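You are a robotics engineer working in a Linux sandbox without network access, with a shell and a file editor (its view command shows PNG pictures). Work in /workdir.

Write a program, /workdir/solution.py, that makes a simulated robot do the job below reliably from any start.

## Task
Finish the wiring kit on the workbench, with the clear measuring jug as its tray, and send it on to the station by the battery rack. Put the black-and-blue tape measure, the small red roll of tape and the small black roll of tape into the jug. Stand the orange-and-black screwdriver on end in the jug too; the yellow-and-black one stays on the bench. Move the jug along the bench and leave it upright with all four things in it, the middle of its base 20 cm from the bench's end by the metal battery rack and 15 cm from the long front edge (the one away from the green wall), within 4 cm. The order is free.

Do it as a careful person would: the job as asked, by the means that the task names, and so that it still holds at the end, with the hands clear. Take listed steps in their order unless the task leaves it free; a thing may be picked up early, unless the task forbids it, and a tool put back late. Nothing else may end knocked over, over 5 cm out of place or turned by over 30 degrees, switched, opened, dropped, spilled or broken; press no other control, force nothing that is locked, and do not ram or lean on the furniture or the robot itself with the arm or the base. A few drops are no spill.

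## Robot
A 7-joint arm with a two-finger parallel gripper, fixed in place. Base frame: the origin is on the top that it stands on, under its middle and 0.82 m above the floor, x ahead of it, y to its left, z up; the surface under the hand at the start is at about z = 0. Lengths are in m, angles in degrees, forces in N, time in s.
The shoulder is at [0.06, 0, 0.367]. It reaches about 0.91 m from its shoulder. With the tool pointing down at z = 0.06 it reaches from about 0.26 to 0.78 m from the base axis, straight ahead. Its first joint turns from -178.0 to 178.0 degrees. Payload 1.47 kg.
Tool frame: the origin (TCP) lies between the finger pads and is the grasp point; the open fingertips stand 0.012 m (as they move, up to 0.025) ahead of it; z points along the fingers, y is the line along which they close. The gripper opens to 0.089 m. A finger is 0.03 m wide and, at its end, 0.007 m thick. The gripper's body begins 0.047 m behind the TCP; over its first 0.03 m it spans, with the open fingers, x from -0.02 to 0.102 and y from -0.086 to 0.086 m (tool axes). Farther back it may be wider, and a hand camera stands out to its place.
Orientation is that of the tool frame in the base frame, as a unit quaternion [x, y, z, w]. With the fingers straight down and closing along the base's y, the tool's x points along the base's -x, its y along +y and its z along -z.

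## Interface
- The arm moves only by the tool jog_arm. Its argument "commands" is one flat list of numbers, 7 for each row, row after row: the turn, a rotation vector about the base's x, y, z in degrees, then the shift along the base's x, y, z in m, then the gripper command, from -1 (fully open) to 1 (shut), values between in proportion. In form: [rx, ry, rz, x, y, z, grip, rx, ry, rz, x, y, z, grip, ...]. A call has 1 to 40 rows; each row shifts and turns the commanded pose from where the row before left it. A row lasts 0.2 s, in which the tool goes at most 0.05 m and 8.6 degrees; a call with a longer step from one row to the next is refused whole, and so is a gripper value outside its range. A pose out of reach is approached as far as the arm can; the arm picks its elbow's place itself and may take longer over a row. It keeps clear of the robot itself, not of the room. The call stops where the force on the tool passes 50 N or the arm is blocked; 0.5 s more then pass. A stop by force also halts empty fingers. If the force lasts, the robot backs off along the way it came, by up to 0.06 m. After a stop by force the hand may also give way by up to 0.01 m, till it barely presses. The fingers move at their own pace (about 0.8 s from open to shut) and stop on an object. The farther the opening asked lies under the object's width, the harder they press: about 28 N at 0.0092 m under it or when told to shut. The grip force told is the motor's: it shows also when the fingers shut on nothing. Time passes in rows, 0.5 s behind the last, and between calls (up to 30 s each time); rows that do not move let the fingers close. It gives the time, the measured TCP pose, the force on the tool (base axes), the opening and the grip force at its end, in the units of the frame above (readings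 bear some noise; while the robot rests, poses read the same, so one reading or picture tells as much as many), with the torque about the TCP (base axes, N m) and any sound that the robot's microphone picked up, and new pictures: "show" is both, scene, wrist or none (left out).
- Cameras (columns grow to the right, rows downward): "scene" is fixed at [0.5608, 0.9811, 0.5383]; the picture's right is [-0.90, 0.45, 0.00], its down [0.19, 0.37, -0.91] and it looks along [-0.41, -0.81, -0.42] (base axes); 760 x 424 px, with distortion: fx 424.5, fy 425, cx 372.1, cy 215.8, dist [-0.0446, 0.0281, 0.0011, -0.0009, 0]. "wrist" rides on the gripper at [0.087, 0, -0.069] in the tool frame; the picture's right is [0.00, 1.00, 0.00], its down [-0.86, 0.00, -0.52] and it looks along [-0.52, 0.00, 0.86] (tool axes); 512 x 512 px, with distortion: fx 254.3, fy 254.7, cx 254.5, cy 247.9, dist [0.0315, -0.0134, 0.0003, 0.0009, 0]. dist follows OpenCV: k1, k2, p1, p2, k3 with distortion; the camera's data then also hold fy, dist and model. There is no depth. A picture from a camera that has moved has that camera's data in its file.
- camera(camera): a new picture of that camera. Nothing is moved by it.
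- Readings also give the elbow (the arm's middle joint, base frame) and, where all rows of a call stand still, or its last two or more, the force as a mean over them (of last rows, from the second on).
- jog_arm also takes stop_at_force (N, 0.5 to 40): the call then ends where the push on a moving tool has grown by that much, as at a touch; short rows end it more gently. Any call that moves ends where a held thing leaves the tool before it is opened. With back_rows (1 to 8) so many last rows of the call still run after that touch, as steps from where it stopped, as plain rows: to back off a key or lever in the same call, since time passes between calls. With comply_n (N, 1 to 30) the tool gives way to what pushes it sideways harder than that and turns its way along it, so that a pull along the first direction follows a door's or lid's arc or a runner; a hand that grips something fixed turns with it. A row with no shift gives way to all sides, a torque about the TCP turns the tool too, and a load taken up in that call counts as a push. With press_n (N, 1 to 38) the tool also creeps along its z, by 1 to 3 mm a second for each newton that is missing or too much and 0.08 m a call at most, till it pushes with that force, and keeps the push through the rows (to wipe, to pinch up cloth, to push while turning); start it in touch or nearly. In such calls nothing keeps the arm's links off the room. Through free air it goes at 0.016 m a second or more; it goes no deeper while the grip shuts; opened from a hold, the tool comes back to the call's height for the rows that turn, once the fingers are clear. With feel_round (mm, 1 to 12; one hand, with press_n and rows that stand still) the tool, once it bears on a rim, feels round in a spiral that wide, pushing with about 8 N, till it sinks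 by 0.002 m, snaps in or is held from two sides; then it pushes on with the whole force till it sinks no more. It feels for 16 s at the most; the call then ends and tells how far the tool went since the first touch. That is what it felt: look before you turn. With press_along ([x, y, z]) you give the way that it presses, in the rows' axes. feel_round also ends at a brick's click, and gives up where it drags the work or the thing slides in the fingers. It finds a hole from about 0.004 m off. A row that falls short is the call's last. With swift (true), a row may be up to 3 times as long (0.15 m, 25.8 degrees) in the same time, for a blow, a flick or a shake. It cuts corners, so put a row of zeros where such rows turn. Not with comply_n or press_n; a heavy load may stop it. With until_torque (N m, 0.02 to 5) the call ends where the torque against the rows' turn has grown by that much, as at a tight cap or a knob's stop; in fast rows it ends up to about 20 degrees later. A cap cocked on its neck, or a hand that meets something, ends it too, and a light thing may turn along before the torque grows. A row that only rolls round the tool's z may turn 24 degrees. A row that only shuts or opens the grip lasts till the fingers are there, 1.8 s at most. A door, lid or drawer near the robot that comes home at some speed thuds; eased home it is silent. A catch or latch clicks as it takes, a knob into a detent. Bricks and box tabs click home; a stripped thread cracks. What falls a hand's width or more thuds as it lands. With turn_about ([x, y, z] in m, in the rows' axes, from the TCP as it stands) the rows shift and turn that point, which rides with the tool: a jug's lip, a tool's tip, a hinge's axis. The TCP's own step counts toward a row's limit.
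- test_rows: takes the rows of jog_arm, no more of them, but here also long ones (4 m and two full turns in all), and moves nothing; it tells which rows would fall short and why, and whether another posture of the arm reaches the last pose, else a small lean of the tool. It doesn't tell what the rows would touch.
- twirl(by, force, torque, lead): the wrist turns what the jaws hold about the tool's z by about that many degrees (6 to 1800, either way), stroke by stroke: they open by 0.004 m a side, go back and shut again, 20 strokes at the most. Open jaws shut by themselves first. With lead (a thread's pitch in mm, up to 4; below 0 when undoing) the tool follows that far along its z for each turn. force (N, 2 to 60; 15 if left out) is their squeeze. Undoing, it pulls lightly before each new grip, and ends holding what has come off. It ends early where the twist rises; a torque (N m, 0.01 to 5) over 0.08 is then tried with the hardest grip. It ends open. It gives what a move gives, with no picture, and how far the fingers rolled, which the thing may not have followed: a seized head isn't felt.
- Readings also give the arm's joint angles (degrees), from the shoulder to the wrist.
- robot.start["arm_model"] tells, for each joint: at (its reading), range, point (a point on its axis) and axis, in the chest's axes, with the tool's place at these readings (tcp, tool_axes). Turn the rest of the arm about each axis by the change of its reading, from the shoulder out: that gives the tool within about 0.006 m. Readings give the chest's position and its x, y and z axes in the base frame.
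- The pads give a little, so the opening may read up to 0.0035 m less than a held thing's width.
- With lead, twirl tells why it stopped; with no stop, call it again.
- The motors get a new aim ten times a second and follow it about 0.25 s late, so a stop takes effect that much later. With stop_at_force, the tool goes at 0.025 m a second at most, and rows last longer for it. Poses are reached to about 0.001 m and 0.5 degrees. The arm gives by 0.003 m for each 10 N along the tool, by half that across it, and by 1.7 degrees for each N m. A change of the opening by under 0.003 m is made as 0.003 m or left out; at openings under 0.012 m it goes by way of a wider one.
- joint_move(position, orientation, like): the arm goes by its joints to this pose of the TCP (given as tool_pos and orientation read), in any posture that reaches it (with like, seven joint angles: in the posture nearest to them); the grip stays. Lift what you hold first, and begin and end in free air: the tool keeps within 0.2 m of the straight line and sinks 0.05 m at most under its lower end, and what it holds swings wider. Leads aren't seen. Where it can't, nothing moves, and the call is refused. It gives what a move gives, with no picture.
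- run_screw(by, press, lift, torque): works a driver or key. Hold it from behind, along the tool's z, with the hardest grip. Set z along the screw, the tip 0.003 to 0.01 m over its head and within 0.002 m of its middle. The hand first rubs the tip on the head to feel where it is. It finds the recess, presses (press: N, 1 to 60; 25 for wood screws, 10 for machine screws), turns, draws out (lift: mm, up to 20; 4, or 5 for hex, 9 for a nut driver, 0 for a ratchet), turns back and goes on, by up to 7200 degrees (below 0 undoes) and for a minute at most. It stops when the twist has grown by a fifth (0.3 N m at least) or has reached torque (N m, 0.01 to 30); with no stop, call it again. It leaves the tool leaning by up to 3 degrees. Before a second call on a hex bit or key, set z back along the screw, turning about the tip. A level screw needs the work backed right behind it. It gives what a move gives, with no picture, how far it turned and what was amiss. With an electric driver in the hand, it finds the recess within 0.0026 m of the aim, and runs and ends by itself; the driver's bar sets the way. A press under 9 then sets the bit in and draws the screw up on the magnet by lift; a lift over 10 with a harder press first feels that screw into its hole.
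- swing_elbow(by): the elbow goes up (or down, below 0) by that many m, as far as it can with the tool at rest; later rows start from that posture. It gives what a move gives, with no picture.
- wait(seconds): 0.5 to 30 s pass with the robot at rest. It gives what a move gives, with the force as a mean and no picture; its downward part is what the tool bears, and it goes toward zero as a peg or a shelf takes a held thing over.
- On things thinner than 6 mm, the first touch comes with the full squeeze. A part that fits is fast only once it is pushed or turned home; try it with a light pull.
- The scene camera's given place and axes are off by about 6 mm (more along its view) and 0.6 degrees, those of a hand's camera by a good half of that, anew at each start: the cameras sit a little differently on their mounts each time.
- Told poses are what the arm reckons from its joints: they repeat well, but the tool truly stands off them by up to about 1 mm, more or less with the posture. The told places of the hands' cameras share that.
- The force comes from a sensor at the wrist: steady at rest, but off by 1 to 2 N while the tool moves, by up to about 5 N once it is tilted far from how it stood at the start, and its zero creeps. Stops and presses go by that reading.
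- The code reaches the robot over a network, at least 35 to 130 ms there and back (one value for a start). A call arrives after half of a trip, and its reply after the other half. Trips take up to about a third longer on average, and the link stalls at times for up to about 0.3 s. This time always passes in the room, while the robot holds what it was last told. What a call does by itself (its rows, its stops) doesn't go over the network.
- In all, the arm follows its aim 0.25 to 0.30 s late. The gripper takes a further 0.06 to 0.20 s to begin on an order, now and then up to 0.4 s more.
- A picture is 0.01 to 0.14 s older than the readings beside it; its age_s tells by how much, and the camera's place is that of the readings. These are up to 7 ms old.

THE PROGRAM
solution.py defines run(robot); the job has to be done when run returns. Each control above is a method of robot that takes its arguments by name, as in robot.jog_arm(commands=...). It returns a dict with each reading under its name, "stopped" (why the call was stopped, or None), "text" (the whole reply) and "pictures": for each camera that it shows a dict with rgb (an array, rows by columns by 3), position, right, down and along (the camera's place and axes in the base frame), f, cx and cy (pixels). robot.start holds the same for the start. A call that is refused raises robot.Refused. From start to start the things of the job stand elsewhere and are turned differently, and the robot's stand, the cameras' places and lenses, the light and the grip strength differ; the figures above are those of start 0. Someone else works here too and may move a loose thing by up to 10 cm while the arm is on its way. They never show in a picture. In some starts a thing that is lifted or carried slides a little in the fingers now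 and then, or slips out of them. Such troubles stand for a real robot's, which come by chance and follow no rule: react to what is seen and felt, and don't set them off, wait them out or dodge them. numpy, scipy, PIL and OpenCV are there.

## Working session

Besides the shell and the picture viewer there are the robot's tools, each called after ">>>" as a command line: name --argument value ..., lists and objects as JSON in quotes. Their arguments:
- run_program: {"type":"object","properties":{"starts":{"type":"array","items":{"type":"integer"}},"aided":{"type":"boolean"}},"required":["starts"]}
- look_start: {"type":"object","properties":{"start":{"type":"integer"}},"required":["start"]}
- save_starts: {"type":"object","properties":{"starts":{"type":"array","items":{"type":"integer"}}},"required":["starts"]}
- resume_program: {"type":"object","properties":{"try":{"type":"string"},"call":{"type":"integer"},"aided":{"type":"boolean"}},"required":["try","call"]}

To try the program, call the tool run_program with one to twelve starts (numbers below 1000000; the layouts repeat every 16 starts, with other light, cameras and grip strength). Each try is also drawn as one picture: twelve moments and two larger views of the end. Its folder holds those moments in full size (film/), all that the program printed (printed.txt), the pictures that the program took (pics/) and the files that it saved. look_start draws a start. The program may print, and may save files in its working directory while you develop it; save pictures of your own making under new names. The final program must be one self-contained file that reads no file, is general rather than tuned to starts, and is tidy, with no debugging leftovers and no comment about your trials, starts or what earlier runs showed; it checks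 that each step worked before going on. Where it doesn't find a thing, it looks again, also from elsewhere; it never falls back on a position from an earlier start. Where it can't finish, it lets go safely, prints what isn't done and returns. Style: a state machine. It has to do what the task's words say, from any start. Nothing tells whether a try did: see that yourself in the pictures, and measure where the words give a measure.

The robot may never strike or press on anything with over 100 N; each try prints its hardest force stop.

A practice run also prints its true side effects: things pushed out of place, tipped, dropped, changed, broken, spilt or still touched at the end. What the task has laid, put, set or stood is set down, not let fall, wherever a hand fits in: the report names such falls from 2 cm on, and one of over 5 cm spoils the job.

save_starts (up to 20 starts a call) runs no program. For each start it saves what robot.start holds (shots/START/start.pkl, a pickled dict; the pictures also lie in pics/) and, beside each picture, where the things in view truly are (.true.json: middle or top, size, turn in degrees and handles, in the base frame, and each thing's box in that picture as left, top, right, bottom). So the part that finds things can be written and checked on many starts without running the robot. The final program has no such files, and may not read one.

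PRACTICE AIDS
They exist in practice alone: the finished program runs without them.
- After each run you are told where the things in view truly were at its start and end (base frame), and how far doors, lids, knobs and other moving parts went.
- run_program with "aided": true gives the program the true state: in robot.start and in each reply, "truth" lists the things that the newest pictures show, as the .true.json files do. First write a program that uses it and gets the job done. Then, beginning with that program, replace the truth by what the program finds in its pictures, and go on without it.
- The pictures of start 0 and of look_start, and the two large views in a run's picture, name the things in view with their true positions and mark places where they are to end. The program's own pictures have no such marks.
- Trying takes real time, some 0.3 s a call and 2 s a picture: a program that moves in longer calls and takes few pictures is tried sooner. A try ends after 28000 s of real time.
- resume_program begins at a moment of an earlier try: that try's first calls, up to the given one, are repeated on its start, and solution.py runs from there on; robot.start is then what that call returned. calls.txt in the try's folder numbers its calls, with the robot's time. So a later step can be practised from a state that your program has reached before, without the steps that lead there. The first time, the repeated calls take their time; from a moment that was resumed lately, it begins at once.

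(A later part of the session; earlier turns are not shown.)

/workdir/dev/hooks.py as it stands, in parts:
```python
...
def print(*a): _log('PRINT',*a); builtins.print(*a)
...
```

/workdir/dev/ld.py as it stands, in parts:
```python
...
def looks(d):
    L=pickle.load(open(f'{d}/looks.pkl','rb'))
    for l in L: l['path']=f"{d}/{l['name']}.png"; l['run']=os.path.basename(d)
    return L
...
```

```bash
cd /workdir; for r in runs/012_start30 runs/012_start31; do echo == $r; ls $r | tr '\n' ' '; echo; cat $r/printed.txt; cut -c1-220 $r/log.txt; done; cat dev/ld.py
```

```text
== runs/012_start30
L00_survey_None.png L01_survey_None.png L02_survey_None.png L03_survey_None.png L04_survey_None.png L05_reach_black.png L06_reach_black.png L07_close_in_black.png L08_stow_black.png L09_stow_black.png L10_stow_black.png L11_check_stowed_black.png L12_reach_red.png L13_reach_red.png L14_close_in_red.png L15_stow_red.png L16_stow_red.png L17_check_stowed_red.png L18_reach_tape.png L19_reach_tape.png L20_reach_tape.png L21_reach_tape.png L22_close_in_tape.png L23_stow_tape.png L24_stow_tape.png L25_check_stowed_tape.png L26_reach_jug.png L27_reach_jug.png L28_check_jug_jug.png L29_reach_screwdriver.png L30_reach_screwdriver.png L31_reach_screwdriver.png L32_recover_screwdriver.png L33_reach_screwdriver.png L34_reach_screwdriver.png L35_reach_screwdriver.png L36_aim_screwdriver.png L37_reach_screwdriver.png L38_reach_screwdriver.png L39_reach_screwdriver.png L40_aim_screwdriver.png L41_stand_screwdriver.png L42_stand_screwdriver.png L43_check_jug_screwdriver.png calls.txt film film.png log.txt looks.pkl pics printed.txt solution.py 
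Setback: the arm was stopped: stopped in row 5: the held thing left the tool; the commanded pose is now the measured one
Setback: the screwdriver has shifted in the fingers
Done: the jug stands at its place with all four things in it.
> survey None t0.0 [0.475, 0.005, 0.362] [180.0, -0.0, 0.0] gap 0.0889 Fz 0.0 J [83, -40, -66, 121, -36, 80, -149] elb 0.61
  mount_error L03_survey_None [-0.00084667 -0.00236219 -0.0024071 ]
  study L03_survey_None 1.6s bla(0.274 0.302 0 s0.66 e5) tap(0.287 0.453 105 up s0.69 e6 y-26)
  study L03_survey_None 1.1s jug(0.329 0.105 78 s0.67 e4 y161) bla(0.272 0.300 0 s0.72 e3) red(0.199 0.168 0 s0.68 e3) tap(0.292 0.452 133 up s0.82 e1 y2)
  study L03_survey_None 1.3s tap(0.292 0.452 133 up s0.82 e1 y2) jug(0.330 0.102 -81 s0.73 e2 y2) bla(0.274 0.299 0 s0.64 e2)
  study L03_survey_None 1.6s tap(0.292 0.452 133 up s0.82 e1 y2) jug(0.330 0.102 -81 s0.73 e2 y2) bla(0.274 0.299 0 s0.64 e2) scr(0.303 -0.435 79 s0.73 e4 y-0)
  study L04_survey_None 0.9s tap(0.292 0.452 133 up s0.82 e1 y2) scr(0.303 -0.435 79 s0.73 e4 y-0) jug(0.330 0.102 -81 s0.67 e2 y2) bla(0.272 0.300 0 s0.64 e3) red(0.199 0.168 0 s0.70 e3)
> reach black roll t18.9 [0.354, 0.112, 0.36] [21.0, -1.0, 0.0] gap 0.0889 Fz 0.1 J [21, -31, 0, 140, 0, 72, 0] elb 0.65
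  study L05_reach_black 0.6s scr(0.303 -0.435 79 s0.73 e4 y-0) jug(0.329 0.106 78 s0.68 e4 y161) bla(0.272 0.300 0 s0.74 e3) red(0.198 0.167 0 s0.69 e3) tap(0.292 0.453 130 up s0.85 e2 y-1)
  plan take the black roll #0 of 194 cost 0.36 legs 4 [0.272, 0.3, 0.023, 100.0, 0.0, 0.0] 0.089
  still L06_reach_black True bla(0.272 0.297 0 s0.71 e1)
> close_in black roll t27.0 [0.272, 0.3, 0.104] [100.0, -0.0, 0.0] gap 0.0889 Fz 0.0 J [59, 10, -4, 150, 2, 20, -47] elb 0.65
  feel left 0.0012 None
  still L07_close_in_black True bla(0.273 0.297 0 s0.67 e0)
> grip black roll t31.2 [0.273, 0.3, 0.023] [100.0, 0.0, 0.0] gap 0.0889 Fz 0.0 J [58, 28, -1, 147, 8, 5, -51] elb 0.60
> stow black roll t33.2 [0.273, 0.3, 0.023] [100.0, 0.0, -0.0] gap 0.0616 Fz 0.0 J [58, 27, -1, 147, 8, 5, -51] elb 0.60
  plan get into the jug #0 of 90 cost 17.51 legs 3 [0.328, 0.108, 0.128, 100.0, 0.0, 0.0] 
  still L08_stow_black False jug(0.328 0.102 69 s0.67 e0 y152)
  plan get into the jug #0 of 90 cost 17.51 legs 3 [0.328, 0.104, 0.128, 100.0, 0.0, 0.0] 
  still L09_stow_black True jug(0.328 0.102 69 s0.71 e0 y152)
  feel left 0.0011 None
  still L10_stow_black True jug(0.327 0.102 84 s0.64 e1 y167)
> let_go black roll t43.4 [0.327, 0.104, 0.128] [100.0, 0.0, -0.0] gap 0.0616 Fz -0.2 J [47, -9, -28, 166, -11, 22, -71] elb 0.66
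> check_stowed black roll t44.7 [0.327, 0.104, 0.128] [100.0, 0.0, -0.0] gap 0.0689 Fz -0.1 J [47, -9, -28, 166, -11, 22, -72] elb 0.66
  study L11_check_stowed_black 1.1s scr(0.303 -0.435 79 s0.73 e4 y-0) tap(0.292 0.453 130 up s0.85 e2 y-1) jug(0.330 0.103 -84 s0.69 e2 y-1) red(0.199 0.168 0 s0.70 e3)
  shows_in_jug L11_check_stowed_black True
> reach red roll t48.2 [0.353, 0.112, 0.36] [21.0, -2.0, -0.0] gap 0.0689 Fz -0.2 J [22, -31, -1, 140, 0, 73, 1] elb 0.65
  study L12_reach_red 0.6s scr(0.303 -0.435 79 s0.73 e4 y-0) tap(0.292 0.453 130 up s0.85 e2 y-1) jug(0.329 0.104 -81 s0.73 e3 y2) red(0.198 0.168 0 s0.73 e3)
  plan take the red roll #0 of 10 cost 3.96 legs 4 [0.198, 0.168, 0.023, 20.0, 0.0, 0.0] 0.089
  still L13_reach_red True red(0.198 0.166 0 s0.78 e1)
> close_in red roll t56.6 [0.198, 0.168, 0.104] [20.0, -0.0, -0.0] gap 0.0889 Fz 0.1 J [43, -14, 12, 179, 11, 14, 24] elb 0.66
  feel left 0.0008 None
  still L14_close_in_red True red(0.198 0.165 0 s0.79 e1)
> grip red roll t60.8 [0.198, 0.168, 0.024] [20.0, -0.0, -0.0] gap 0.0889 Fz -0.2 J [53, 21, -5, 174, -7, -15, 36] elb 0.62
> stow red roll t63.0 [0.198, 0.168, 0.024] [20.0, -0.0, -0.0] gap 0.0612 Fz 0.0 J [54, 21, -5, 174, -7, -15, 36] elb 0.62
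  plan get into the jug #0 of 90 cost 16.70 legs 3 [0.329, 0.105, 0.122, 20.0, 0.0, 0.0] 
  still L15_stow_red True jug(0.328 0.102 -81 s0.80 e0 y2)
  feel left 0.0007 None
  still L16_stow_red True jug(0.328 0.102 -81 s0.86 e0 y2)
> let_go red roll t71.4 [0.329, 0.105, 0.122] [20.0, -0.0, -0.0] gap 0.0607 Fz -0.5 J [23, -6, -2, 166, 0, 20, 2] elb 0.66
> check_stowed red roll t72.7 [0.329, 0.105, 0.122] [20.0, -0.0, -0.0] gap 0.068 Fz -0.1 J [23, -6, -2, 166, 0, 20, 2] elb 0.66
  study L17_check_stowed_red 0.7s scr(0.303 -0.435 79 s0.73 e4 y-0) tap(0.292 0.453 130 up s0.85 e2 y-1) jug(0.330 0.102 -81 s0.72 e2 y2)
  shows_in_jug L17_check_stowed_red True
> reach tape measure t75.3 [0.354, 0.112, 0.36] [21.0, -1.0, 0.0] gap 0.068 Fz -0.1 J [22, -31, -1, 140, 0, 73, 1] elb 0.65
  study L18_reach_tape 1.0s scr(0.303 -0.435 79 s0.73 e4 y-0) jug(0.330 0.102 -81 s0.72 e2 y2) tap(0.293 0.454 123 up s0.77 e2 y-8)
  plan take the tape measure #0 of 26 cost 0.45 legs 4 [0.293, 0.454, 0.065, 122.925, 0.0, 0.0] 0.066
  still L19_reach_tape False tap(0.292 0.450 137 up s0.76 e2 y6)
  plan take the tape measure #0 of 48 cost 0.24 legs 2 [0.292, 0.45, 0.065, 137.472, 0.0, 0.0] 0.066
  still L20_reach_tape False tap(0.292 0.451 124 up s0.80 e2 y-7)
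  plan take the tape measure #0 of 48 cost 0.20 legs 2 [0.292, 0.451, 0.065, 124.2, 0.0, 0.0] 0.066
  still L21_reach_tape True tap(0.291 0.453 128 up s0.76 e2 y-3)
> close_in tape measure t88.8 [0.292, 0.451, 0.144] [124.0, -0.0, -0.0] gap 0.0649 Fz -0.1 J [63, 23, 0, 120, 0, 37, -62] elb 0.62
  feel left 0.0009 None
  still L22_close_in_tape True tap(0.288 0.457 131 up s0.78 e7 y-0)
> grip tape measure t92.9 [0.292, 0.451, 0.065] [124.0, -0.0, -0.0] gap 0.0649 Fz 0.1 J [64, 34, -1, 119, 1, 27, -62] elb 0.58
> stow tape measure t94.5 [0.292, 0.451, 0.065] [124.0, -0.0, -0.0] gap 0.0319 Fz 0.0 J [64, 34, -1, 119, 1, 27, -62] elb 0.58
  plan get into the jug #0 of 90 cost 16.39 legs 3 [0.333, 0.096, 0.116, 120.0, 0.0, 0.0] 
  still L23_stow_tape True jug(0.328 0.100 -81 s0.81 e1 y2)
  feel left 0.0013 None
  still L24_stow_tape True jug(0.330 0.100 -81 s0.88 e2 y2)
> let_go tape measure t106.3 [0.334, 0.097, 0.115] [120.0, -1.0, -0.0] gap 0.0319 Fz -2.6 J [45, -4, -27, 166, -8, 18, -95] elb 0.66
> check_stowed tape measure t108.4 [0.334, 0.097, 0.115] [120.0, -1.0, -0.0] gap 0.0385 Fz -0.2 J [45, -4, -27, 166, -8, 18, -95] elb 0.66
  study L25_check_stowed_tape 0.8s scr(0.303 -0.435 79 s0.73 e4 y-0) jug(0.330 0.102 -81 s0.57 e2 y2)
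  shows_in_jug L25_check_stowed_tape True
> reach jug t112.4 [0.355, 0.11, 0.36] [20.0, -1.0, -0.0] gap 0.0385 Fz -0.3 J [21, -31, 0, 140, 0, 72, 0] elb 0.65
  study L26_reach_jug 0.8s scr(0.303 -0.435 79 s0.73 e4 y-0) jug(0.330 0.102 -81 s0.58 e2 y2)
  plan take the jug #0 of 48 cost 0.34 legs 4 [0.38, 0.072, 0.136, 59.0, 0.0, 3.5] 0.028
  still L27_reach_jug True jug(0.329 0.101 -81 s0.64 e1 y2)
> close_in jug t118.6 [0.385, 0.07, 0.216] [59.0, -0.0, 4.0] gap 0.0275 Fz -0.2 J [26, -15, -15, 151, -2, 46, -46] elb 0.66
  feel left 0.0008 None
> grip jug t122.7 [0.38, 0.072, 0.136] [59.0, 0.0, 4.0] gap 0.0275 Fz -0.1 J [27, -1, -16, 156, 5, 28, -52] elb 0.66
> move_jug jug t124.2 [0.38, 0.072, 0.136] [59.0, 0.0, 4.0] gap 0.0053 Fz 0.3 J [27, -1, -16, 156, 5, 28, -52] elb 0.66
  plan set the jug down #0 of 144 cost 2.06 legs 4 [0.271, 0.631, 0.136, 179.34, 0.208, 3.836] 
  feel left 0.0069 stopped in row 6: the force on the tool changed by as much as was asked; the commanded pose now lies on the row's line, as far along as the tool got
> let_go jug t138.7 [0.271, 0.632, 0.14] [179.0, -0.0, 4.0] gap 0.0053 Fz -3.7 J [63, 56, 15, 63, -15, 66, -101] elb 0.49
> check_jug jug t141.1 [0.271, 0.634, 0.19] [179.0, 0.0, 4.0] gap 0.0209 Fz 0.0 J [63, 53, 16, 61, -14, 72, -101] elb 0.50
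  study L28_check_jug_jug 0.5s scr(0.303 -0.435 79 s0.73 e4 y-0) jug(0.271 0.576 36 s0.70 e1 y0)
> reach screwdriver t145.1 [0.249, 0.51, 0.36] [69.0, 15.0, 0.0] gap 0.0209 Fz 0.1 J [64, 2, 6, 113, 0, 49, 0] elb 0.66
  study L29_reach_screwdriver 0.7s jug(0.271 0.576 36 s0.70 e1 y0) scr(0.303 -0.435 79 s0.70 e3 y-0)
  plan take the screwdriver #0 of 192 cost 0.33 legs 4 [0.289, -0.504, 0.03, -101.492, -10.0, 0.0] 0.057999999999999996
  still L30_reach_screwdriver False scr(0.302 -0.431 79 s0.62 e4 y0)
  plan take the screwdriver #0 of 288 cost 0.09 legs 2 [0.289, -0.5, 0.03, -100.961, -10.0, 0.0] 0.057999999999999996
  still L31_reach_screwdriver True scr(0.302 -0.432 79 s0.62 e3 y0)
> close_in screwdriver t157.9 [0.286, -0.514, 0.109] [-101.0, -10.0, 0.0] gap 0.0581 Fz -0.2 J [-67, 40, -2, 96, 8, 52, 27] elb 0.56
  feel left 0.0011 None
> grip screwdriver t162.2 [0.288, -0.5, 0.03] [-101.0, -10.0, -0.0] gap 0.0581 Fz 0.0 J [-66, 48, -2, 97, 10, 44, 26] elb 0.52
> bring screwdriver t163.4 [0.288, -0.5, 0.03] [-101.0, -10.0, -0.0] gap 0.0337 Fz -0.1 J [-66, 48, -2, 98, 10, 43, 27] elb 0.52
  plan carry the screwdriver #0 of 3 cost 2.20 legs 4 [0.202, 0.388, 0.15, 69.934, -9.75, 0.0] 
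PRINT Setback: the arm was stopped: stopped in row 5: the held thing left the tool; the commanded pose is now the measured one
> recover screwdriver t164.9 [0.29, -0.421, 0.096] [-86.0, -10.0, -0.0] gap 0.0 Fz 0.0 J [-64, 30, 1, 117, 4, 42, 20] elb 0.60
  study L32_recover_screwdriver 1.3s jug(0.271 0.576 36 s0.70 e1 y0) scr(0.282 -0.430 71 s0.70 e6 y-4)
> reach screwdriver t172.2 [0.26, -0.372, 0.36] [-62.0, 15.0, 0.0] gap 0.0493 Fz -0.4 J [-61, -21, -1, 137, 0, 49, 0] elb 0.66
  study L33_reach_screwdriver 0.7s jug(0.271 0.576 36 s0.70 e1 y0) scr(0.282 -0.430 71 s0.69 e6 y-4)
  plan take the screwdriver #0 of 192 cost 0.36 legs 4 [0.259, -0.497, 0.03, -109.087, -10.0, 0.0] 0.057999999999999996
  still L34_reach_screwdriver False scr(0.282 -0.423 72 s0.59 e8 y-3)
  plan take the screwdriver #0 of 276 cost 0.10 legs 2 [0.26, -0.489, 0.03, -108.364, -10.0, 0.0] 0.057999999999999996
  still L35_reach_screwdriver True scr(0.282 -0.423 71 s0.60 e8 y-4)
> close_in screwdriver t183.0 [0.256, -0.503, 0.108] [-108.0, -10.0, -0.0] gap 0.0581 Fz 0.2 J [-70, 36, -1, 103, 8, 49, 32] elb 0.57
  feel left 0.0005 None
> grip screwdriver t187.3 [0.26, -0.489, 0.03] [-108.0, -10.0, -0.0] gap 0.0581 Fz -0.1 J [-69, 45, 0, 104, 10, 39, 31] elb 0.54
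> bring screwdriver t188.5 [0.259, -0.489, 0.03] [-108.0, -10.0, -0.0] gap 0.0299 Fz -0.2 J [-70, 45, 0, 104, 10, 40, 30] elb 0.54
  plan carry the screwdriver #0 of 3 cost 2.20 legs 4 [0.202, 0.388, 0.15, 69.934, -10.353, 0.0] 
> aim screwdriver t194.6 [0.202, 0.388, 0.151] [70.0, -10.0, 0.0] gap 0.0293 Fz -1.3 J [13, 24, 57, 130, -26, 50, 20] elb 0.62
  study L36_aim_screwdriver 0.1s jug(0.271 0.576 36 s0.67 e1 y0)
  sits_straight L36_aim_screwdriver False
PRINT Setback: the screwdriver has shifted in the fingers
> recover screwdriver t198.1 [0.248, 0.515, 0.36] [70.0, 15.0, 0.0] gap 0.0293 Fz -0.9 J [59, 3, 12, 112, -1, 50, 0] elb 0.66
> put_back screwdriver t199.6 [0.247, 0.514, 0.36] [70.0, 15.0, 0.0] gap 0.0293 Fz -0.7 J [59, 3, 12, 112, -1, 50, 0] elb 0.66
  plan set the screwdriver down #0 of 948 cost 2.68 legs 3 [0.385, 0.446, 0.03, 41.534, -10.353, -0.039] 
  feel left 0.0070 stopped in row 11: the force on the tool changed by as much as was asked; the commanded pose now lies on the row's line, as far along as the tool got
> let_go screwdriver t208.8 [0.385, 0.446, 0.035] [42.0, -11.0, -0.0] gap 0.0293 Fz -1.3 J [50, 49, 4, 94, -1, 47, 12] elb 0.52
> reach screwdriver t211.2 [0.392, 0.452, 0.084] [41.0, -11.0, 0.0] gap 0.0455 Fz -0.1 J [49, 44, 4, 93, -1, 53, 12] elb 0.54
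  study L37_reach_screwdriver 0.3s jug(0.270 0.576 36 s0.64 e1 y0) scr(0.336 0.409 -138 s0.65 e6 y-3)
  plan take the screwdriver #0 of 176 cost 0.17 legs 4 [0.388, 0.457, 0.03, 42.459, -10.0, 0.0] 0.057999999999999996
  still L38_reach_screwdriver False scr(0.335 0.406 -138 s0.71 e5 y-3)
  plan take the screwdriver #0 of 274 cost 0.03 legs 2 [0.388, 0.454, 0.03, 41.97, -10.0, 0.0] 0.057999999999999996
  still L39_reach_screwdriver True scr(0.335 0.406 -138 s0.70 e5 y-3)
> close_in screwdriver t221.8 [0.397, 0.463, 0.108] [42.0, -10.0, 0.0] gap 0.0576 Fz -0.3 J [51, 43, 2, 90, 1, 56, 11] elb 0.54
  feel left 0.0009 None
> grip screwdriver t225.9 [0.388, 0.453, 0.03] [42.0, -10.0, -0.0] gap 0.0576 Fz -0.3 J [53, 50, 1, 93, 1, 47, 10] elb 0.51
> bring screwdriver t227.1 [0.388, 0.453, 0.03] [42.0, -10.0, -0.0] gap 0.0297 Fz -0.2 J [53, 50, 1, 93, 1, 47, 10] elb 0.51
  plan carry the screwdriver #0 of 6 cost 1.20 legs 4 [0.202, 0.389, 0.15, 69.971, -10.031, 0.0] 
> aim screwdriver t230.0 [0.201, 0.389, 0.15] [70.0, -10.0, -0.0] gap 0.0297 Fz -1.5 J [60, 14, 10, 131, -4, 46, 3] elb 0.64
  study L40_aim_screwdriver 0.1s jug(0.271 0.577 36 s0.68 e1 y0)
  sits_straight L40_aim_screwdriver True
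> stand screwdriver t236.6 [0.219, 0.436, 0.42] [70.0, 78.0, -0.0] gap 0.0297 Fz 2.5 J [66, -14, 3, 166, 0, -50, 1] elb 0.66
  plan stand the screwdriver in the jug #0 of 62 cost 0.06 legs 3 [0.236, 0.57, 0.176, 69.898, 79.614, 3.984] 
  sits_straight L41_stand_screwdriver True
  feel left 0.0093 stopped in row 38: the force on the tool changed by as much as was asked; the commanded pose now lies on the row's line, as far along as the tool got
  rim_shows L42_stand_screwdriver True
> let_go screwdriver t247.8 [0.237, 0.57, 0.176] [70.0, 80.0, 4.0] gap 0.0297 Fz 4.1 J [70, 56, 4, 126, 3, -81, 1] elb 0.49
> check_jug screwdriver t250.9 [0.214, 0.504, 0.189] [70.0, 79.0, 4.0] gap 0.0517 Fz 3.5 J [70, 51, 5, 140, 3, -91, 1] elb 0.51
  study L43_check_jug_screwdriver 0.2s jug(0.271 0.576 36 s0.62 e1 y0)
  find_standing L43_check_jug_screwdriver Thing(kind='screwdriver', xy=array([0.23441021, 0.53217235]), yaw=0.0, flat=False, score=0.0)
> leave screwdriver t256.3 [0.249, 0.515, 0.359] [70.0, 15.0, -0.0] gap 0.0517 Fz 0.2 J [64, 3, 6, 113, 0, 49, 0] elb 0.66
PRINT Done: the jug stands at its place with all four things in it.
== runs/012_start31
L00_survey_None.png L01_survey_None.png L02_survey_None.png L03_survey_None.png L04_survey_None.png L05_reach_black.png L06_reach_black.png L07_close_in_black.png L08_stow_black.png L09_stow_black.png L10_check_stowed_black.png L11_reach_red.png L12_reach_red.png L13_close_in_red.png L14_stow_red.png L15_stow_red.png L16_check_stowed_red.png L17_reach_tape.png L18_reach_tape.png L19_reach_tape.png L20_close_in_tape.png L21_stow_tape.png L22_stow_tape.png L23_check_stowed_tape.png L24_reach_jug.png L25_reach_jug.png L26_check_jug_jug.png L27_reach_screwdriver.png L28_reach_screwdriver.png L29_reach_screwdriver.png L30_aim_screwdriver.png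 L31_reach_screwdriver.png L32_reach_screwdriver.png L33_aim_screwdriver.png L34_stand_screwdriver.png L35_stand_screwdriver.png L36_check_jug_screwdriver.png calls.txt film film.png log.txt looks.pkl pics printed.txt solution.py 
Setback: the screwdriver has shifted in the fingers
Done: the jug stands at its place with all four things in it.
> survey None t0.0 [0.024, 0.38, 0.448] [180.0, -0.0, -0.0] gap 0.0888 Fz 0.0 J [88, -19, 6, 116, 2, 83, -86] elb 0.66
  mount_error L03_survey_None [ 0.00395116 -0.00337458 -0.00467266]
  study L03_survey_None 1.1s bla(0.382 0.457 0 s0.68 e1) red(0.222 0.327 0 s0.62 e2) tap(0.282 0.528 156 up s0.76 e2 y2)
  study L03_survey_None 1.2s jug(0.286 0.094 -123 s0.71 e1 y-3) bla(0.381 0.459 0 s0.74 e1) red(0.221 0.328 0 s0.77 e2) tap(0.284 0.528 152 up s0.79 e2 y-2)
  study L03_survey_None 0.8s bla(0.381 0.459 0 s0.74 e1) tap(0.284 0.528 152 up s0.79 e2 y-2) jug(0.285 0.095 -120 s0.84 e0 y0) red(0.221 0.330 0 s0.69 e2) scr(0.226 -0.261 75 s0.56 e11 y5)
  study L03_survey_None 0.9s bla(0.381 0.459 0 s0.74 e1) tap(0.284 0.528 152 up s0.79 e2 y-2) jug(0.285 0.095 -120 s0.84 e0 y0) red(0.221 0.330 0 s0.69 e2) scr(0.236 -0.256 69 s0.80 e1 y-1)
  study L04_survey_None 1.2s bla(0.381 0.459 0 s0.74 e1) tap(0.284 0.528 152 up s0.79 e2 y-2) jug(0.285 0.095 -120 s0.86 e0 y0) red(0.221 0.330 0 s0.74 e3) scr(0.233 -0.265 71 s0.49 e11 y1)
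> reach black roll t15.8 [0.332, 0.115, 0.36] [23.0, -6.0, -0.0] gap 0.0888 Fz -0.2 J [22, -31, 1, 139, 0, 78, 0] elb 0.65
  study L05_reach_black 0.6s scr(0.233 -0.265 71 s0.49 e11 y1) jug(0.286 0.094 -120 s0.75 e0 y0) bla(0.381 0.458 0 s0.76 e1) red(0.221 0.328 0 s0.72 e2) tap(0.284 0.526 163 up s0.75 e3 y9)
  plan take the black roll #0 of 189 cost 0.36 legs 4 [0.381, 0.458, 0.023, 100.0, 0.0, 0.0] 0.089
  still L06_reach_black True bla(0.381 0.457 0 s0.72 e2)
> close_in black roll t24.4 [0.381, 0.458, 0.104] [100.0, 0.0, 0.0] gap 0.0888 Fz 0.2 J [53, 36, 2, 107, -2, 38, -44] elb 0.58
  feel left 0.0007 None
  still L07_close_in_black True bla(0.382 0.457 0 s0.63 e1)
> grip black roll t28.5 [0.381, 0.458, 0.023] [100.0, 0.0, 0.0] gap 0.0888 Fz 0.1 J [53, 47, 2, 104, -3, 30, -43] elb 0.53
> stow black roll t30.6 [0.382, 0.458, 0.023] [100.0, 0.0, 0.0] gap 0.0609 Fz 0.3 J [53, 46, 2, 104, -3, 30, -43] elb 0.53
  plan get into the jug #0 of 180 cost 16.76 legs 4 [0.285, 0.096, 0.122, 100.0, 0.0, 0.0] 
  still L08_stow_black True jug(0.285 0.094 -120 s0.84 e1 y0)
  feel left 0.0012 None
  still L09_stow_black True jug(0.285 0.093 -120 s0.83 e1 y0)
> let_go black roll t39.9 [0.284, 0.096, 0.123] [100.0, -0.0, -0.0] gap 0.0609 Fz -0.3 J [35, -15, -16, 174, -12, 20, -69] elb 0.66
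> check_stowed black roll t41.1 [0.284, 0.096, 0.123] [100.0, -0.0, -0.0] gap 0.0676 Fz 0.2 J [35, -15, -16, 174, -12, 20, -69] elb 0.66
  study L10_check_stowed_black 1.0s tap(0.284 0.526 163 up s0.75 e3 y9) jug(0.285 0.095 -120 s0.87 e0 y0) red(0.220 0.330 0 s0.74 e3) scr(0.232 -0.264 70 s0.46 e10 y-0)
  shows_in_jug L10_check_stowed_black True
> reach red roll t44.6 [0.333, 0.113, 0.36] [23.0, -6.0, 0.0] gap 0.0676 Fz 0.0 J [21, -31, 1, 139, 0, 78, -1] elb 0.65
  study L11_reach_red 0.8s tap(0.284 0.526 163 up s0.75 e3 y9) jug(0.284 0.095 -120 s0.95 e1 y0) scr(0.232 -0.264 70 s0.46 e10 y-0) red(0.221 0.329 0 s0.76 e2)
  plan take the red roll #0 of 227 cost 0.12 legs 4 [0.221, 0.329, 0.023, 60.0, 0.0, 0.0] 0.089
  still L12_reach_red True red(0.221 0.328 0 s0.75 e2)
> close_in red roll t52.3 [0.221, 0.329, 0.104] [60.0, 0.0, 0.0] gap 0.0888 Fz 0.1 J [62, 10, 2, 151, -1, 19, 5] elb 0.65
  feel left 0.0004 None
  still L13_close_in_red True red(0.221 0.328 0 s0.74 e2)
> grip red roll t56.5 [0.221, 0.329, 0.024] [60.0, -0.0, 0.0] gap 0.0888 Fz -0.1 J [64, 27, 0, 147, 1, 5, 3] elb 0.60
> stow red roll t58.4 [0.221, 0.329, 0.024] [60.0, -0.0, 0.0] gap 0.0619 Fz 0.5 J [64, 27, 0, 147, 1, 5, 3] elb 0.60
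  plan get into the jug #0 of 90 cost 17.68 legs 3 [0.284, 0.095, 0.122, 60.0, 0.0, 0.0] 
  still L14_stow_red True jug(0.284 0.094 -120 s0.89 e1 y0)
  feel left 0.0023 None
  still L15_stow_red True jug(0.285 0.094 -120 s0.80 e1 y0)
> let_go red roll t67.7 [0.287, 0.095, 0.124] [60.0, -0.0, 0.0] gap 0.0619 Fz -0.3 J [41, -16, -24, 174, -17, 22, -26] elb 0.66
> check_stowed red roll t68.9 [0.287, 0.095, 0.124] [60.0, -0.0, -0.0] gap 0.0689 Fz 0.2 J [41, -15, -24, 173, -18, 22, -25] elb 0.66
  study L16_check_stowed_red 1.1s tap(0.284 0.526 163 up s0.75 e3 y9) jug(0.285 0.095 -120 s0.77 e0 y0) scr(0.233 -0.264 71 s0.55 e9 y1)
  shows_in_jug L16_check_stowed_red True
> reach tape measure t71.6 [0.333, 0.114, 0.36] [22.0, -6.0, 0.0] gap 0.0689 Fz 0.2 J [22, -31, 1, 139, 0, 78, 0] elb 0.65
  study L17_reach_tape 1.1s jug(0.285 0.095 -120 s0.77 e0 y0) scr(0.233 -0.264 71 s0.55 e9 y1) tap(0.283 0.526 166 up s0.69 e4 y12)
  plan take the tape measure #0 of 26 cost 0.57 legs 4 [0.283, 0.526, 0.065, -14.054, 0.0, 0.0] 0.066
  still L18_reach_tape False tap(0.284 0.530 146 up s0.83 e1 y-8)
  plan take the tape measure #0 of 48 cost 0.32 legs 2 [0.284, 0.53, 0.065, -33.547, 0.0, 0.0] 0.066
  still L19_reach_tape True tap(0.286 0.531 152 up s0.78 e3 y-2)
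> close_in tape measure t83.2 [0.285, 0.53, 0.144] [-34.0, -0.0, 0.0] gap 0.0659 Fz 0.0 J [71, 34, -4, 102, 3, 44, 98] elb 0.58
  feel left 0.0008 None
  still L20_close_in_tape True tap(0.285 0.530 153 up s0.80 e2 y-1)
> grip tape measure t87.2 [0.285, 0.53, 0.065] [-34.0, -0.0, 0.0] gap 0.0659 Fz 0.4 J [70, 43, -3, 102, 4, 35, 98] elb 0.55
> stow tape measure t89.4 [0.285, 0.53, 0.064] [-34.0, -0.0, 0.0] gap 0.0319 Fz 0.6 J [70, 43, -3, 102, 4, 35, 98] elb 0.55
  plan get into the jug #0 of 90 cost 17.14 legs 3 [0.285, 0.095, 0.116, -20.0, 0.0, 0.0] 
  still L21_stow_tape True jug(0.285 0.096 -120 s0.88 e1 y0)
  feel left 0.0009 None
  still L22_stow_tape True jug(0.285 0.096 -120 s0.83 e2 y0)
> let_go tape measure t100.7 [0.285, 0.095, 0.117] [-20.0, -0.0, 0.0] gap 0.0319 Fz -2.5 J [47, -14, -31, 174, -22, 20, 57] elb 0.66
> check_stowed tape measure t101.9 [0.285, 0.095, 0.117] [-20.0, -0.0, 0.0] gap 0.0384 Fz 0.4 J [47, -14, -31, 174, -22, 20, 57] elb 0.66
  study L23_check_stowed_tape 0.9s jug(0.285 0.095 -120 s0.72 e0 y0) scr(0.233 -0.265 70 s0.51 e10 y0)
  shows_in_jug L23_check_stowed_tape True
> reach jug t105.2 [0.332, 0.116, 0.36] [23.0, -6.0, -0.0] gap 0.0384 Fz 0.3 J [23, -31, 0, 139, 0, 78, 0] elb 0.65
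  study L24_reach_jug 0.9s jug(0.285 0.095 -120 s0.73 e0 y0) scr(0.232 -0.268 70 s0.50 e13 y0)
  plan take the jug #0 of 48 cost 0.26 legs 4 [0.326, 0.053, 0.136, 45.0, 0.0, 3.5] 0.028
  still L25_reach_jug True jug(0.285 0.094 -120 s0.71 e1 y0)
> close_in jug t111.3 [0.33, 0.05, 0.216] [45.0, 0.0, 4.0] gap 0.0275 Fz 0.3 J [22, -29, -15, 162, -5, 48, -32] elb 0.65
  feel left 0.0004 None
> grip jug t115.5 [0.326, 0.053, 0.136] [45.0, -0.0, 3.0] gap 0.0275 Fz 0.1 J [25, -12, -17, 167, -2, 26, -34] elb 0.66
> move_jug jug t117.0 [0.326, 0.053, 0.136] [45.0, 0.0, 3.0] gap 0.0057 Fz 0.1 J [25, -12, -17, 167, -2, 27, -35] elb 0.66
  plan set the jug down #0 of 72 cost 4.47 legs 3 [0.233, 0.576, 0.136, -44.927, 0.022, 3.342] 
  feel left 0.0024 None
> let_go jug t128.7 [0.232, 0.577, 0.136] [-45.0, -0.0, 4.0] gap 0.0057 Fz -1.3 J [66, 37, 9, 99, -11, 41, 126] elb 0.57
> check_jug jug t131.5 [0.23, 0.573, 0.184] [-45.0, 0.0, 3.0] gap 0.0221 Fz -0.1 J [65, 32, 10, 99, -9, 47, 125] elb 0.59
  study L26_check_jug_jug 0.6s scr(0.232 -0.268 70 s0.50 e13 y0) jug(0.271 0.617 153 s0.81 e1 y1)
> reach screwdriver t135.9 [0.253, 0.555, 0.36] [71.0, 15.0, -0.0] gap 0.0221 Fz -0.1 J [69, 11, 2, 103, -1, 52, 0] elb 0.65
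  study L27_reach_screwdriver 0.7s jug(0.271 0.617 153 s0.81 e1 y1) scr(0.235 -0.256 69 s0.81 e1 y-1)
  plan take the screwdriver #0 of 192 cost 0.39 legs 4 [0.21, -0.322, 0.03, -110.815, -10.0, 0.0] 0.057999999999999996
  still L28_reach_screwdriver False scr(0.237 -0.251 71 s0.65 e5 y1)
  plan take the screwdriver #0 of 276 cost 0.12 legs 2 [0.214, -0.317, 0.03, -109.387, -10.0, 0.0] 0.057999999999999996
  still L29_reach_screwdriver True scr(0.237 -0.250 70 s0.66 e5 y0)
> close_in screwdriver t148.6 [0.209, -0.33, 0.108] [-109.0, -10.0, 0.0] gap 0.058 Fz 0.0 J [-66, 12, -2, 144, 13, 32, 30] elb 0.64
  feel left 0.0006 None
> grip screwdriver t152.6 [0.214, -0.318, 0.03] [-109.0, -10.0, 0.0] gap 0.058 Fz 0.2 J [-69, 26, 3, 144, 18, 18, 26] elb 0.61
> bring screwdriver t153.7 [0.214, -0.318, 0.03] [-109.0, -10.0, -0.0] gap 0.0332 Fz 0.0 J [-68, 26, 3, 144, 17, 19, 27] elb 0.61
  plan carry the screwdriver #0 of 3 cost 2.20 legs 4 [0.206, 0.428, 0.15, 71.131, -9.974, 0.0] 
> aim screwdriver t159.8 [0.207, 0.428, 0.149] [71.0, -10.0, 0.0] gap 0.0319 Fz -0.8 J [21, 31, 52, 121, -30, 54, 22] elb 0.60
  study L30_aim_screwdriver 0.1s jug(0.271 0.617 153 s0.79 e1 y1)
  sits_straight L30_aim_screwdriver False
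PRINT Setback: the screwdriver has shifted in the fingers
> recover screwdriver t163.6 [0.25, 0.555, 0.36] [71.0, 15.0, 0.0] gap 0.0319 Fz -1.0 J [72, 11, -1, 103, 0, 52, 0] elb 0.64
> put_back screwdriver t165.0 [0.25, 0.555, 0.36] [71.0, 15.0, 0.0] gap 0.0319 Fz -1.0 J [72, 11, 0, 103, 0, 52, 0] elb 0.64
  plan set the screwdriver down #0 of 1089 cost 2.75 legs 3 [0.263, 0.387, 0.03, 70.668, -9.974, -0.383] 
  feel left 0.0044 stopped in row 11: the force on the tool changed by as much as was asked; the commanded pose now lies on the row's line, as far along as the tool got
> let_go screwdriver t174.0 [0.264, 0.386, 0.032] [70.0, -10.0, -0.0] gap 0.0315 Fz -0.5 J [66, 34, -3, 124, 0, 32, -7] elb 0.58
> reach screwdriver t176.3 [0.266, 0.395, 0.081] [70.0, -10.0, -0.0] gap 0.0491 Fz 0.2 J [66, 28, -3, 124, 0, 39, -7] elb 0.60
  study L31_reach_screwdriver 0.7s jug(0.271 0.617 153 s0.79 e1 y1) scr(0.244 0.326 -110 s0.78 e1 y-0)
  plan take the screwdriver #0 of 186 cost 0.15 legs 4 [0.268, 0.392, 0.03, 69.69, -10.0, 0.0] 0.057999999999999996
  still L32_reach_screwdriver True scr(0.244 0.324 -111 s0.73 e1 y-1)
> close_in screwdriver t184.0 [0.273, 0.405, 0.109] [70.0, -10.0, -0.0] gap 0.0584 Fz 0.5 J [59, 26, 4, 121, -4, 44, -4] elb 0.61
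  feel left 0.0014 None
> grip screwdriver t188.2 [0.268, 0.391, 0.029] [70.0, -10.0, -0.0] gap 0.0584 Fz 0.4 J [61, 36, 2, 123, -5, 32, -3] elb 0.57
> bring screwdriver t189.6 [0.268, 0.391, 0.029] [70.0, -10.0, 0.0] gap 0.0332 Fz 0.7 J [60, 36, 2, 123, -4, 32, -4] elb 0.58
  plan carry the screwdriver #0 of 3 cost 2.20 legs 3 [0.206, 0.428, 0.15, 71.124, -9.99, 0.0] 
> aim screwdriver t191.2 [0.206, 0.428, 0.15] [71.0, -10.0, -0.0] gap 0.0332 Fz -0.4 J [65, 19, 7, 122, -3, 48, 2] elb 0.63
  study L33_aim_screwdriver 0.1s jug(0.271 0.617 153 s0.81 e1 y1)
  sits_straight L33_aim_screwdriver True
> stand screwdriver t196.5 [0.223, 0.475, 0.42] [71.0, 78.0, 0.0] gap 0.0332 Fz -1.3 J [70, -7, 1, 159, 0, -50, 0] elb 0.66
  plan stand the screwdriver in the jug #0 of 66 cost 1.57 legs 3 [0.237, 0.604, 0.177, 71.121, 78.716, 3.785] 
  sits_straight L34_stand_screwdriver True
  feel left 0.0091 stopped in row 38: the force on the tool changed by as much as was asked; the commanded pose now lies on the row's line, as far along as the tool got
  rim_shows L35_stand_screwdriver True
> let_go screwdriver t207.0 [0.237, 0.604, 0.176] [71.0, 79.0, 4.0] gap 0.0332 Fz -0.3 J [72, 56, 4, 120, 3, -75, 1] elb 0.48
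> check_jug screwdriver t209.7 [0.216, 0.539, 0.19] [71.0, 79.0, 4.0] gap 0.0552 Fz -0.7 J [71, 51, 4, 135, 3, -85, 1] elb 0.51
  study L36_check_jug_screwdriver 0.2s jug(0.271 0.615 147 s0.71 e1 y-2)
  find_standing L36_check_jug_screwdriver Thing(kind='screwdriver', xy=array([0.23882017, 0.5743496 ]), yaw=0.0, flat=False, score=0.0)
> leave screwdriver t214.3 [0.25, 0.555, 0.361] [71.0, 15.0, 0.0] gap 0.0552 Fz 0.1 J [76, 10, -5, 104, 2, 51, -1] elb 0.65
PRINT Done: the jug stands at its place with all four things in it.
import sys,pickle,glob,numpy as np,cv2,types,os
def lib(parts=('p1_base','p2_arm')):
    m=types.ModuleType('sol'); sys.modules['sol']=m
    exec(compile(''.join(open(f'/workdir/dev/{p}.py').read() for p in parts),'sol','exec'),m.__dict__); return m
def looks(d):
    L=pickle.load(open(f'{d}/looks.pkl','rb'))
    for l in L: l['path']=f"{d}/{l['name']}.png"; l['run']=os.path.basename(d)
    return L
def pic(l): return dict(l['cam'],rgb=cv2.imread(l['path'])[:,:,::-1].copy())
def eyes(): return lib(('p1_base','p2_arm','p3_eyes'))
def runs(*pats): return [r for p in pats for r in sorted(glob.glob('/workdir/runs/'+p))]
def mount(S,L): return S.mount_error([pic(l) for l in L[:4]],L[3]['pose'],L[3]['gap'])
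def view(S,l,m):
    ld=load(S,l)
    return S.View(pic(l),l['pose'],l['gap'],ld,m)
def true_thing(S,kind,t):
    xy=np.array(t['centre'][:2]); flat=True
    if kind==S.JUG: xy=xy-0.0145*S.heading(t['yaw'])
    if kind==S.MEASURE: flat=t['foot_top_z'][1]-t['foot_top_z'][0]<0.045
    if kind in (S.RED,S.BLACK): flat=t['tilt']<45 or t['tilt']>135
    return S.Thing(kind,xy,t['yaw'],flat)

def load(S,l): return l['load'] and types.SimpleNamespace(**dict(l['load'],thing=S.Thing(**l['load']['thing'])))
```

```bash
cd /workdir; python - <<'E'
import sys; sys.path.insert(0,'dev')
from ld import *
ims=[]
for r,ns in (('012_start30',(36,40)),('012_start31',(30,33))):
    L=looks('runs/'+r)
    for n in ns:
        l=L[n]; print(l['name'], {k:v for k,v in l['seen'].get('screwdriver',{}).items()}, np.round(l['pose'],3))
        ims.append(cv2.imread(l['path']))
cv2.imwrite('v/seat.png',np.vstack([np.hstack(ims[:2]),np.hstack(ims[2:])]))
E
```

```text
L36_aim_screwdriver {'name': 'cross screwdriver', 'centre': [0.235, 0.469, 0.313], 'size': [0.204, 0.034, 0.031], 'yaw': -106.0, 'tilt': 86, 'foot_top_z': [0.241, 0.384], 'handles': [[0.248, 0.514, 0.344]]} [ 0.248  0.515  0.36  70.147 14.662  0.093]
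L40_aim_screwdriver {'name': 'cross screwdriver', 'centre': [0.233, 0.461, 0.314], 'size': [0.204, 0.034, 0.031], 'yaw': -106.0, 'tilt': 83, 'foot_top_z': [0.247, 0.38], 'handles': [[0.246, 0.508, 0.341]]} [ 0.248  0.514  0.36  70.123 15.251  0.114]
L30_aim_screwdriver {'name': 'cross screwdriver', 'centre': [0.235, 0.512, 0.307], 'size': [0.204, 0.034, 0.031], 'yaw': -109.0, 'tilt': 40, 'foot_top_z': [0.228, 0.385], 'handles': [[0.249, 0.554, 0.342]]} [2.5000e-01 5.5500e-01 3.6000e-01 7.1295e+01 1.4733e+01 3.9000e-02]
L33_aim_screwdriver {'name': 'cross screwdriver', 'centre': [0.232, 0.501, 0.318], 'size': [0.204, 0.034, 0.031], 'yaw': -108.0, 'tilt': 25, 'foot_top_z': [0.26, 0.376], 'handles': [[0.248, 0.55, 0.342]]} [ 0.25   0.555  0.36  70.917 15.116 -0.181]
```

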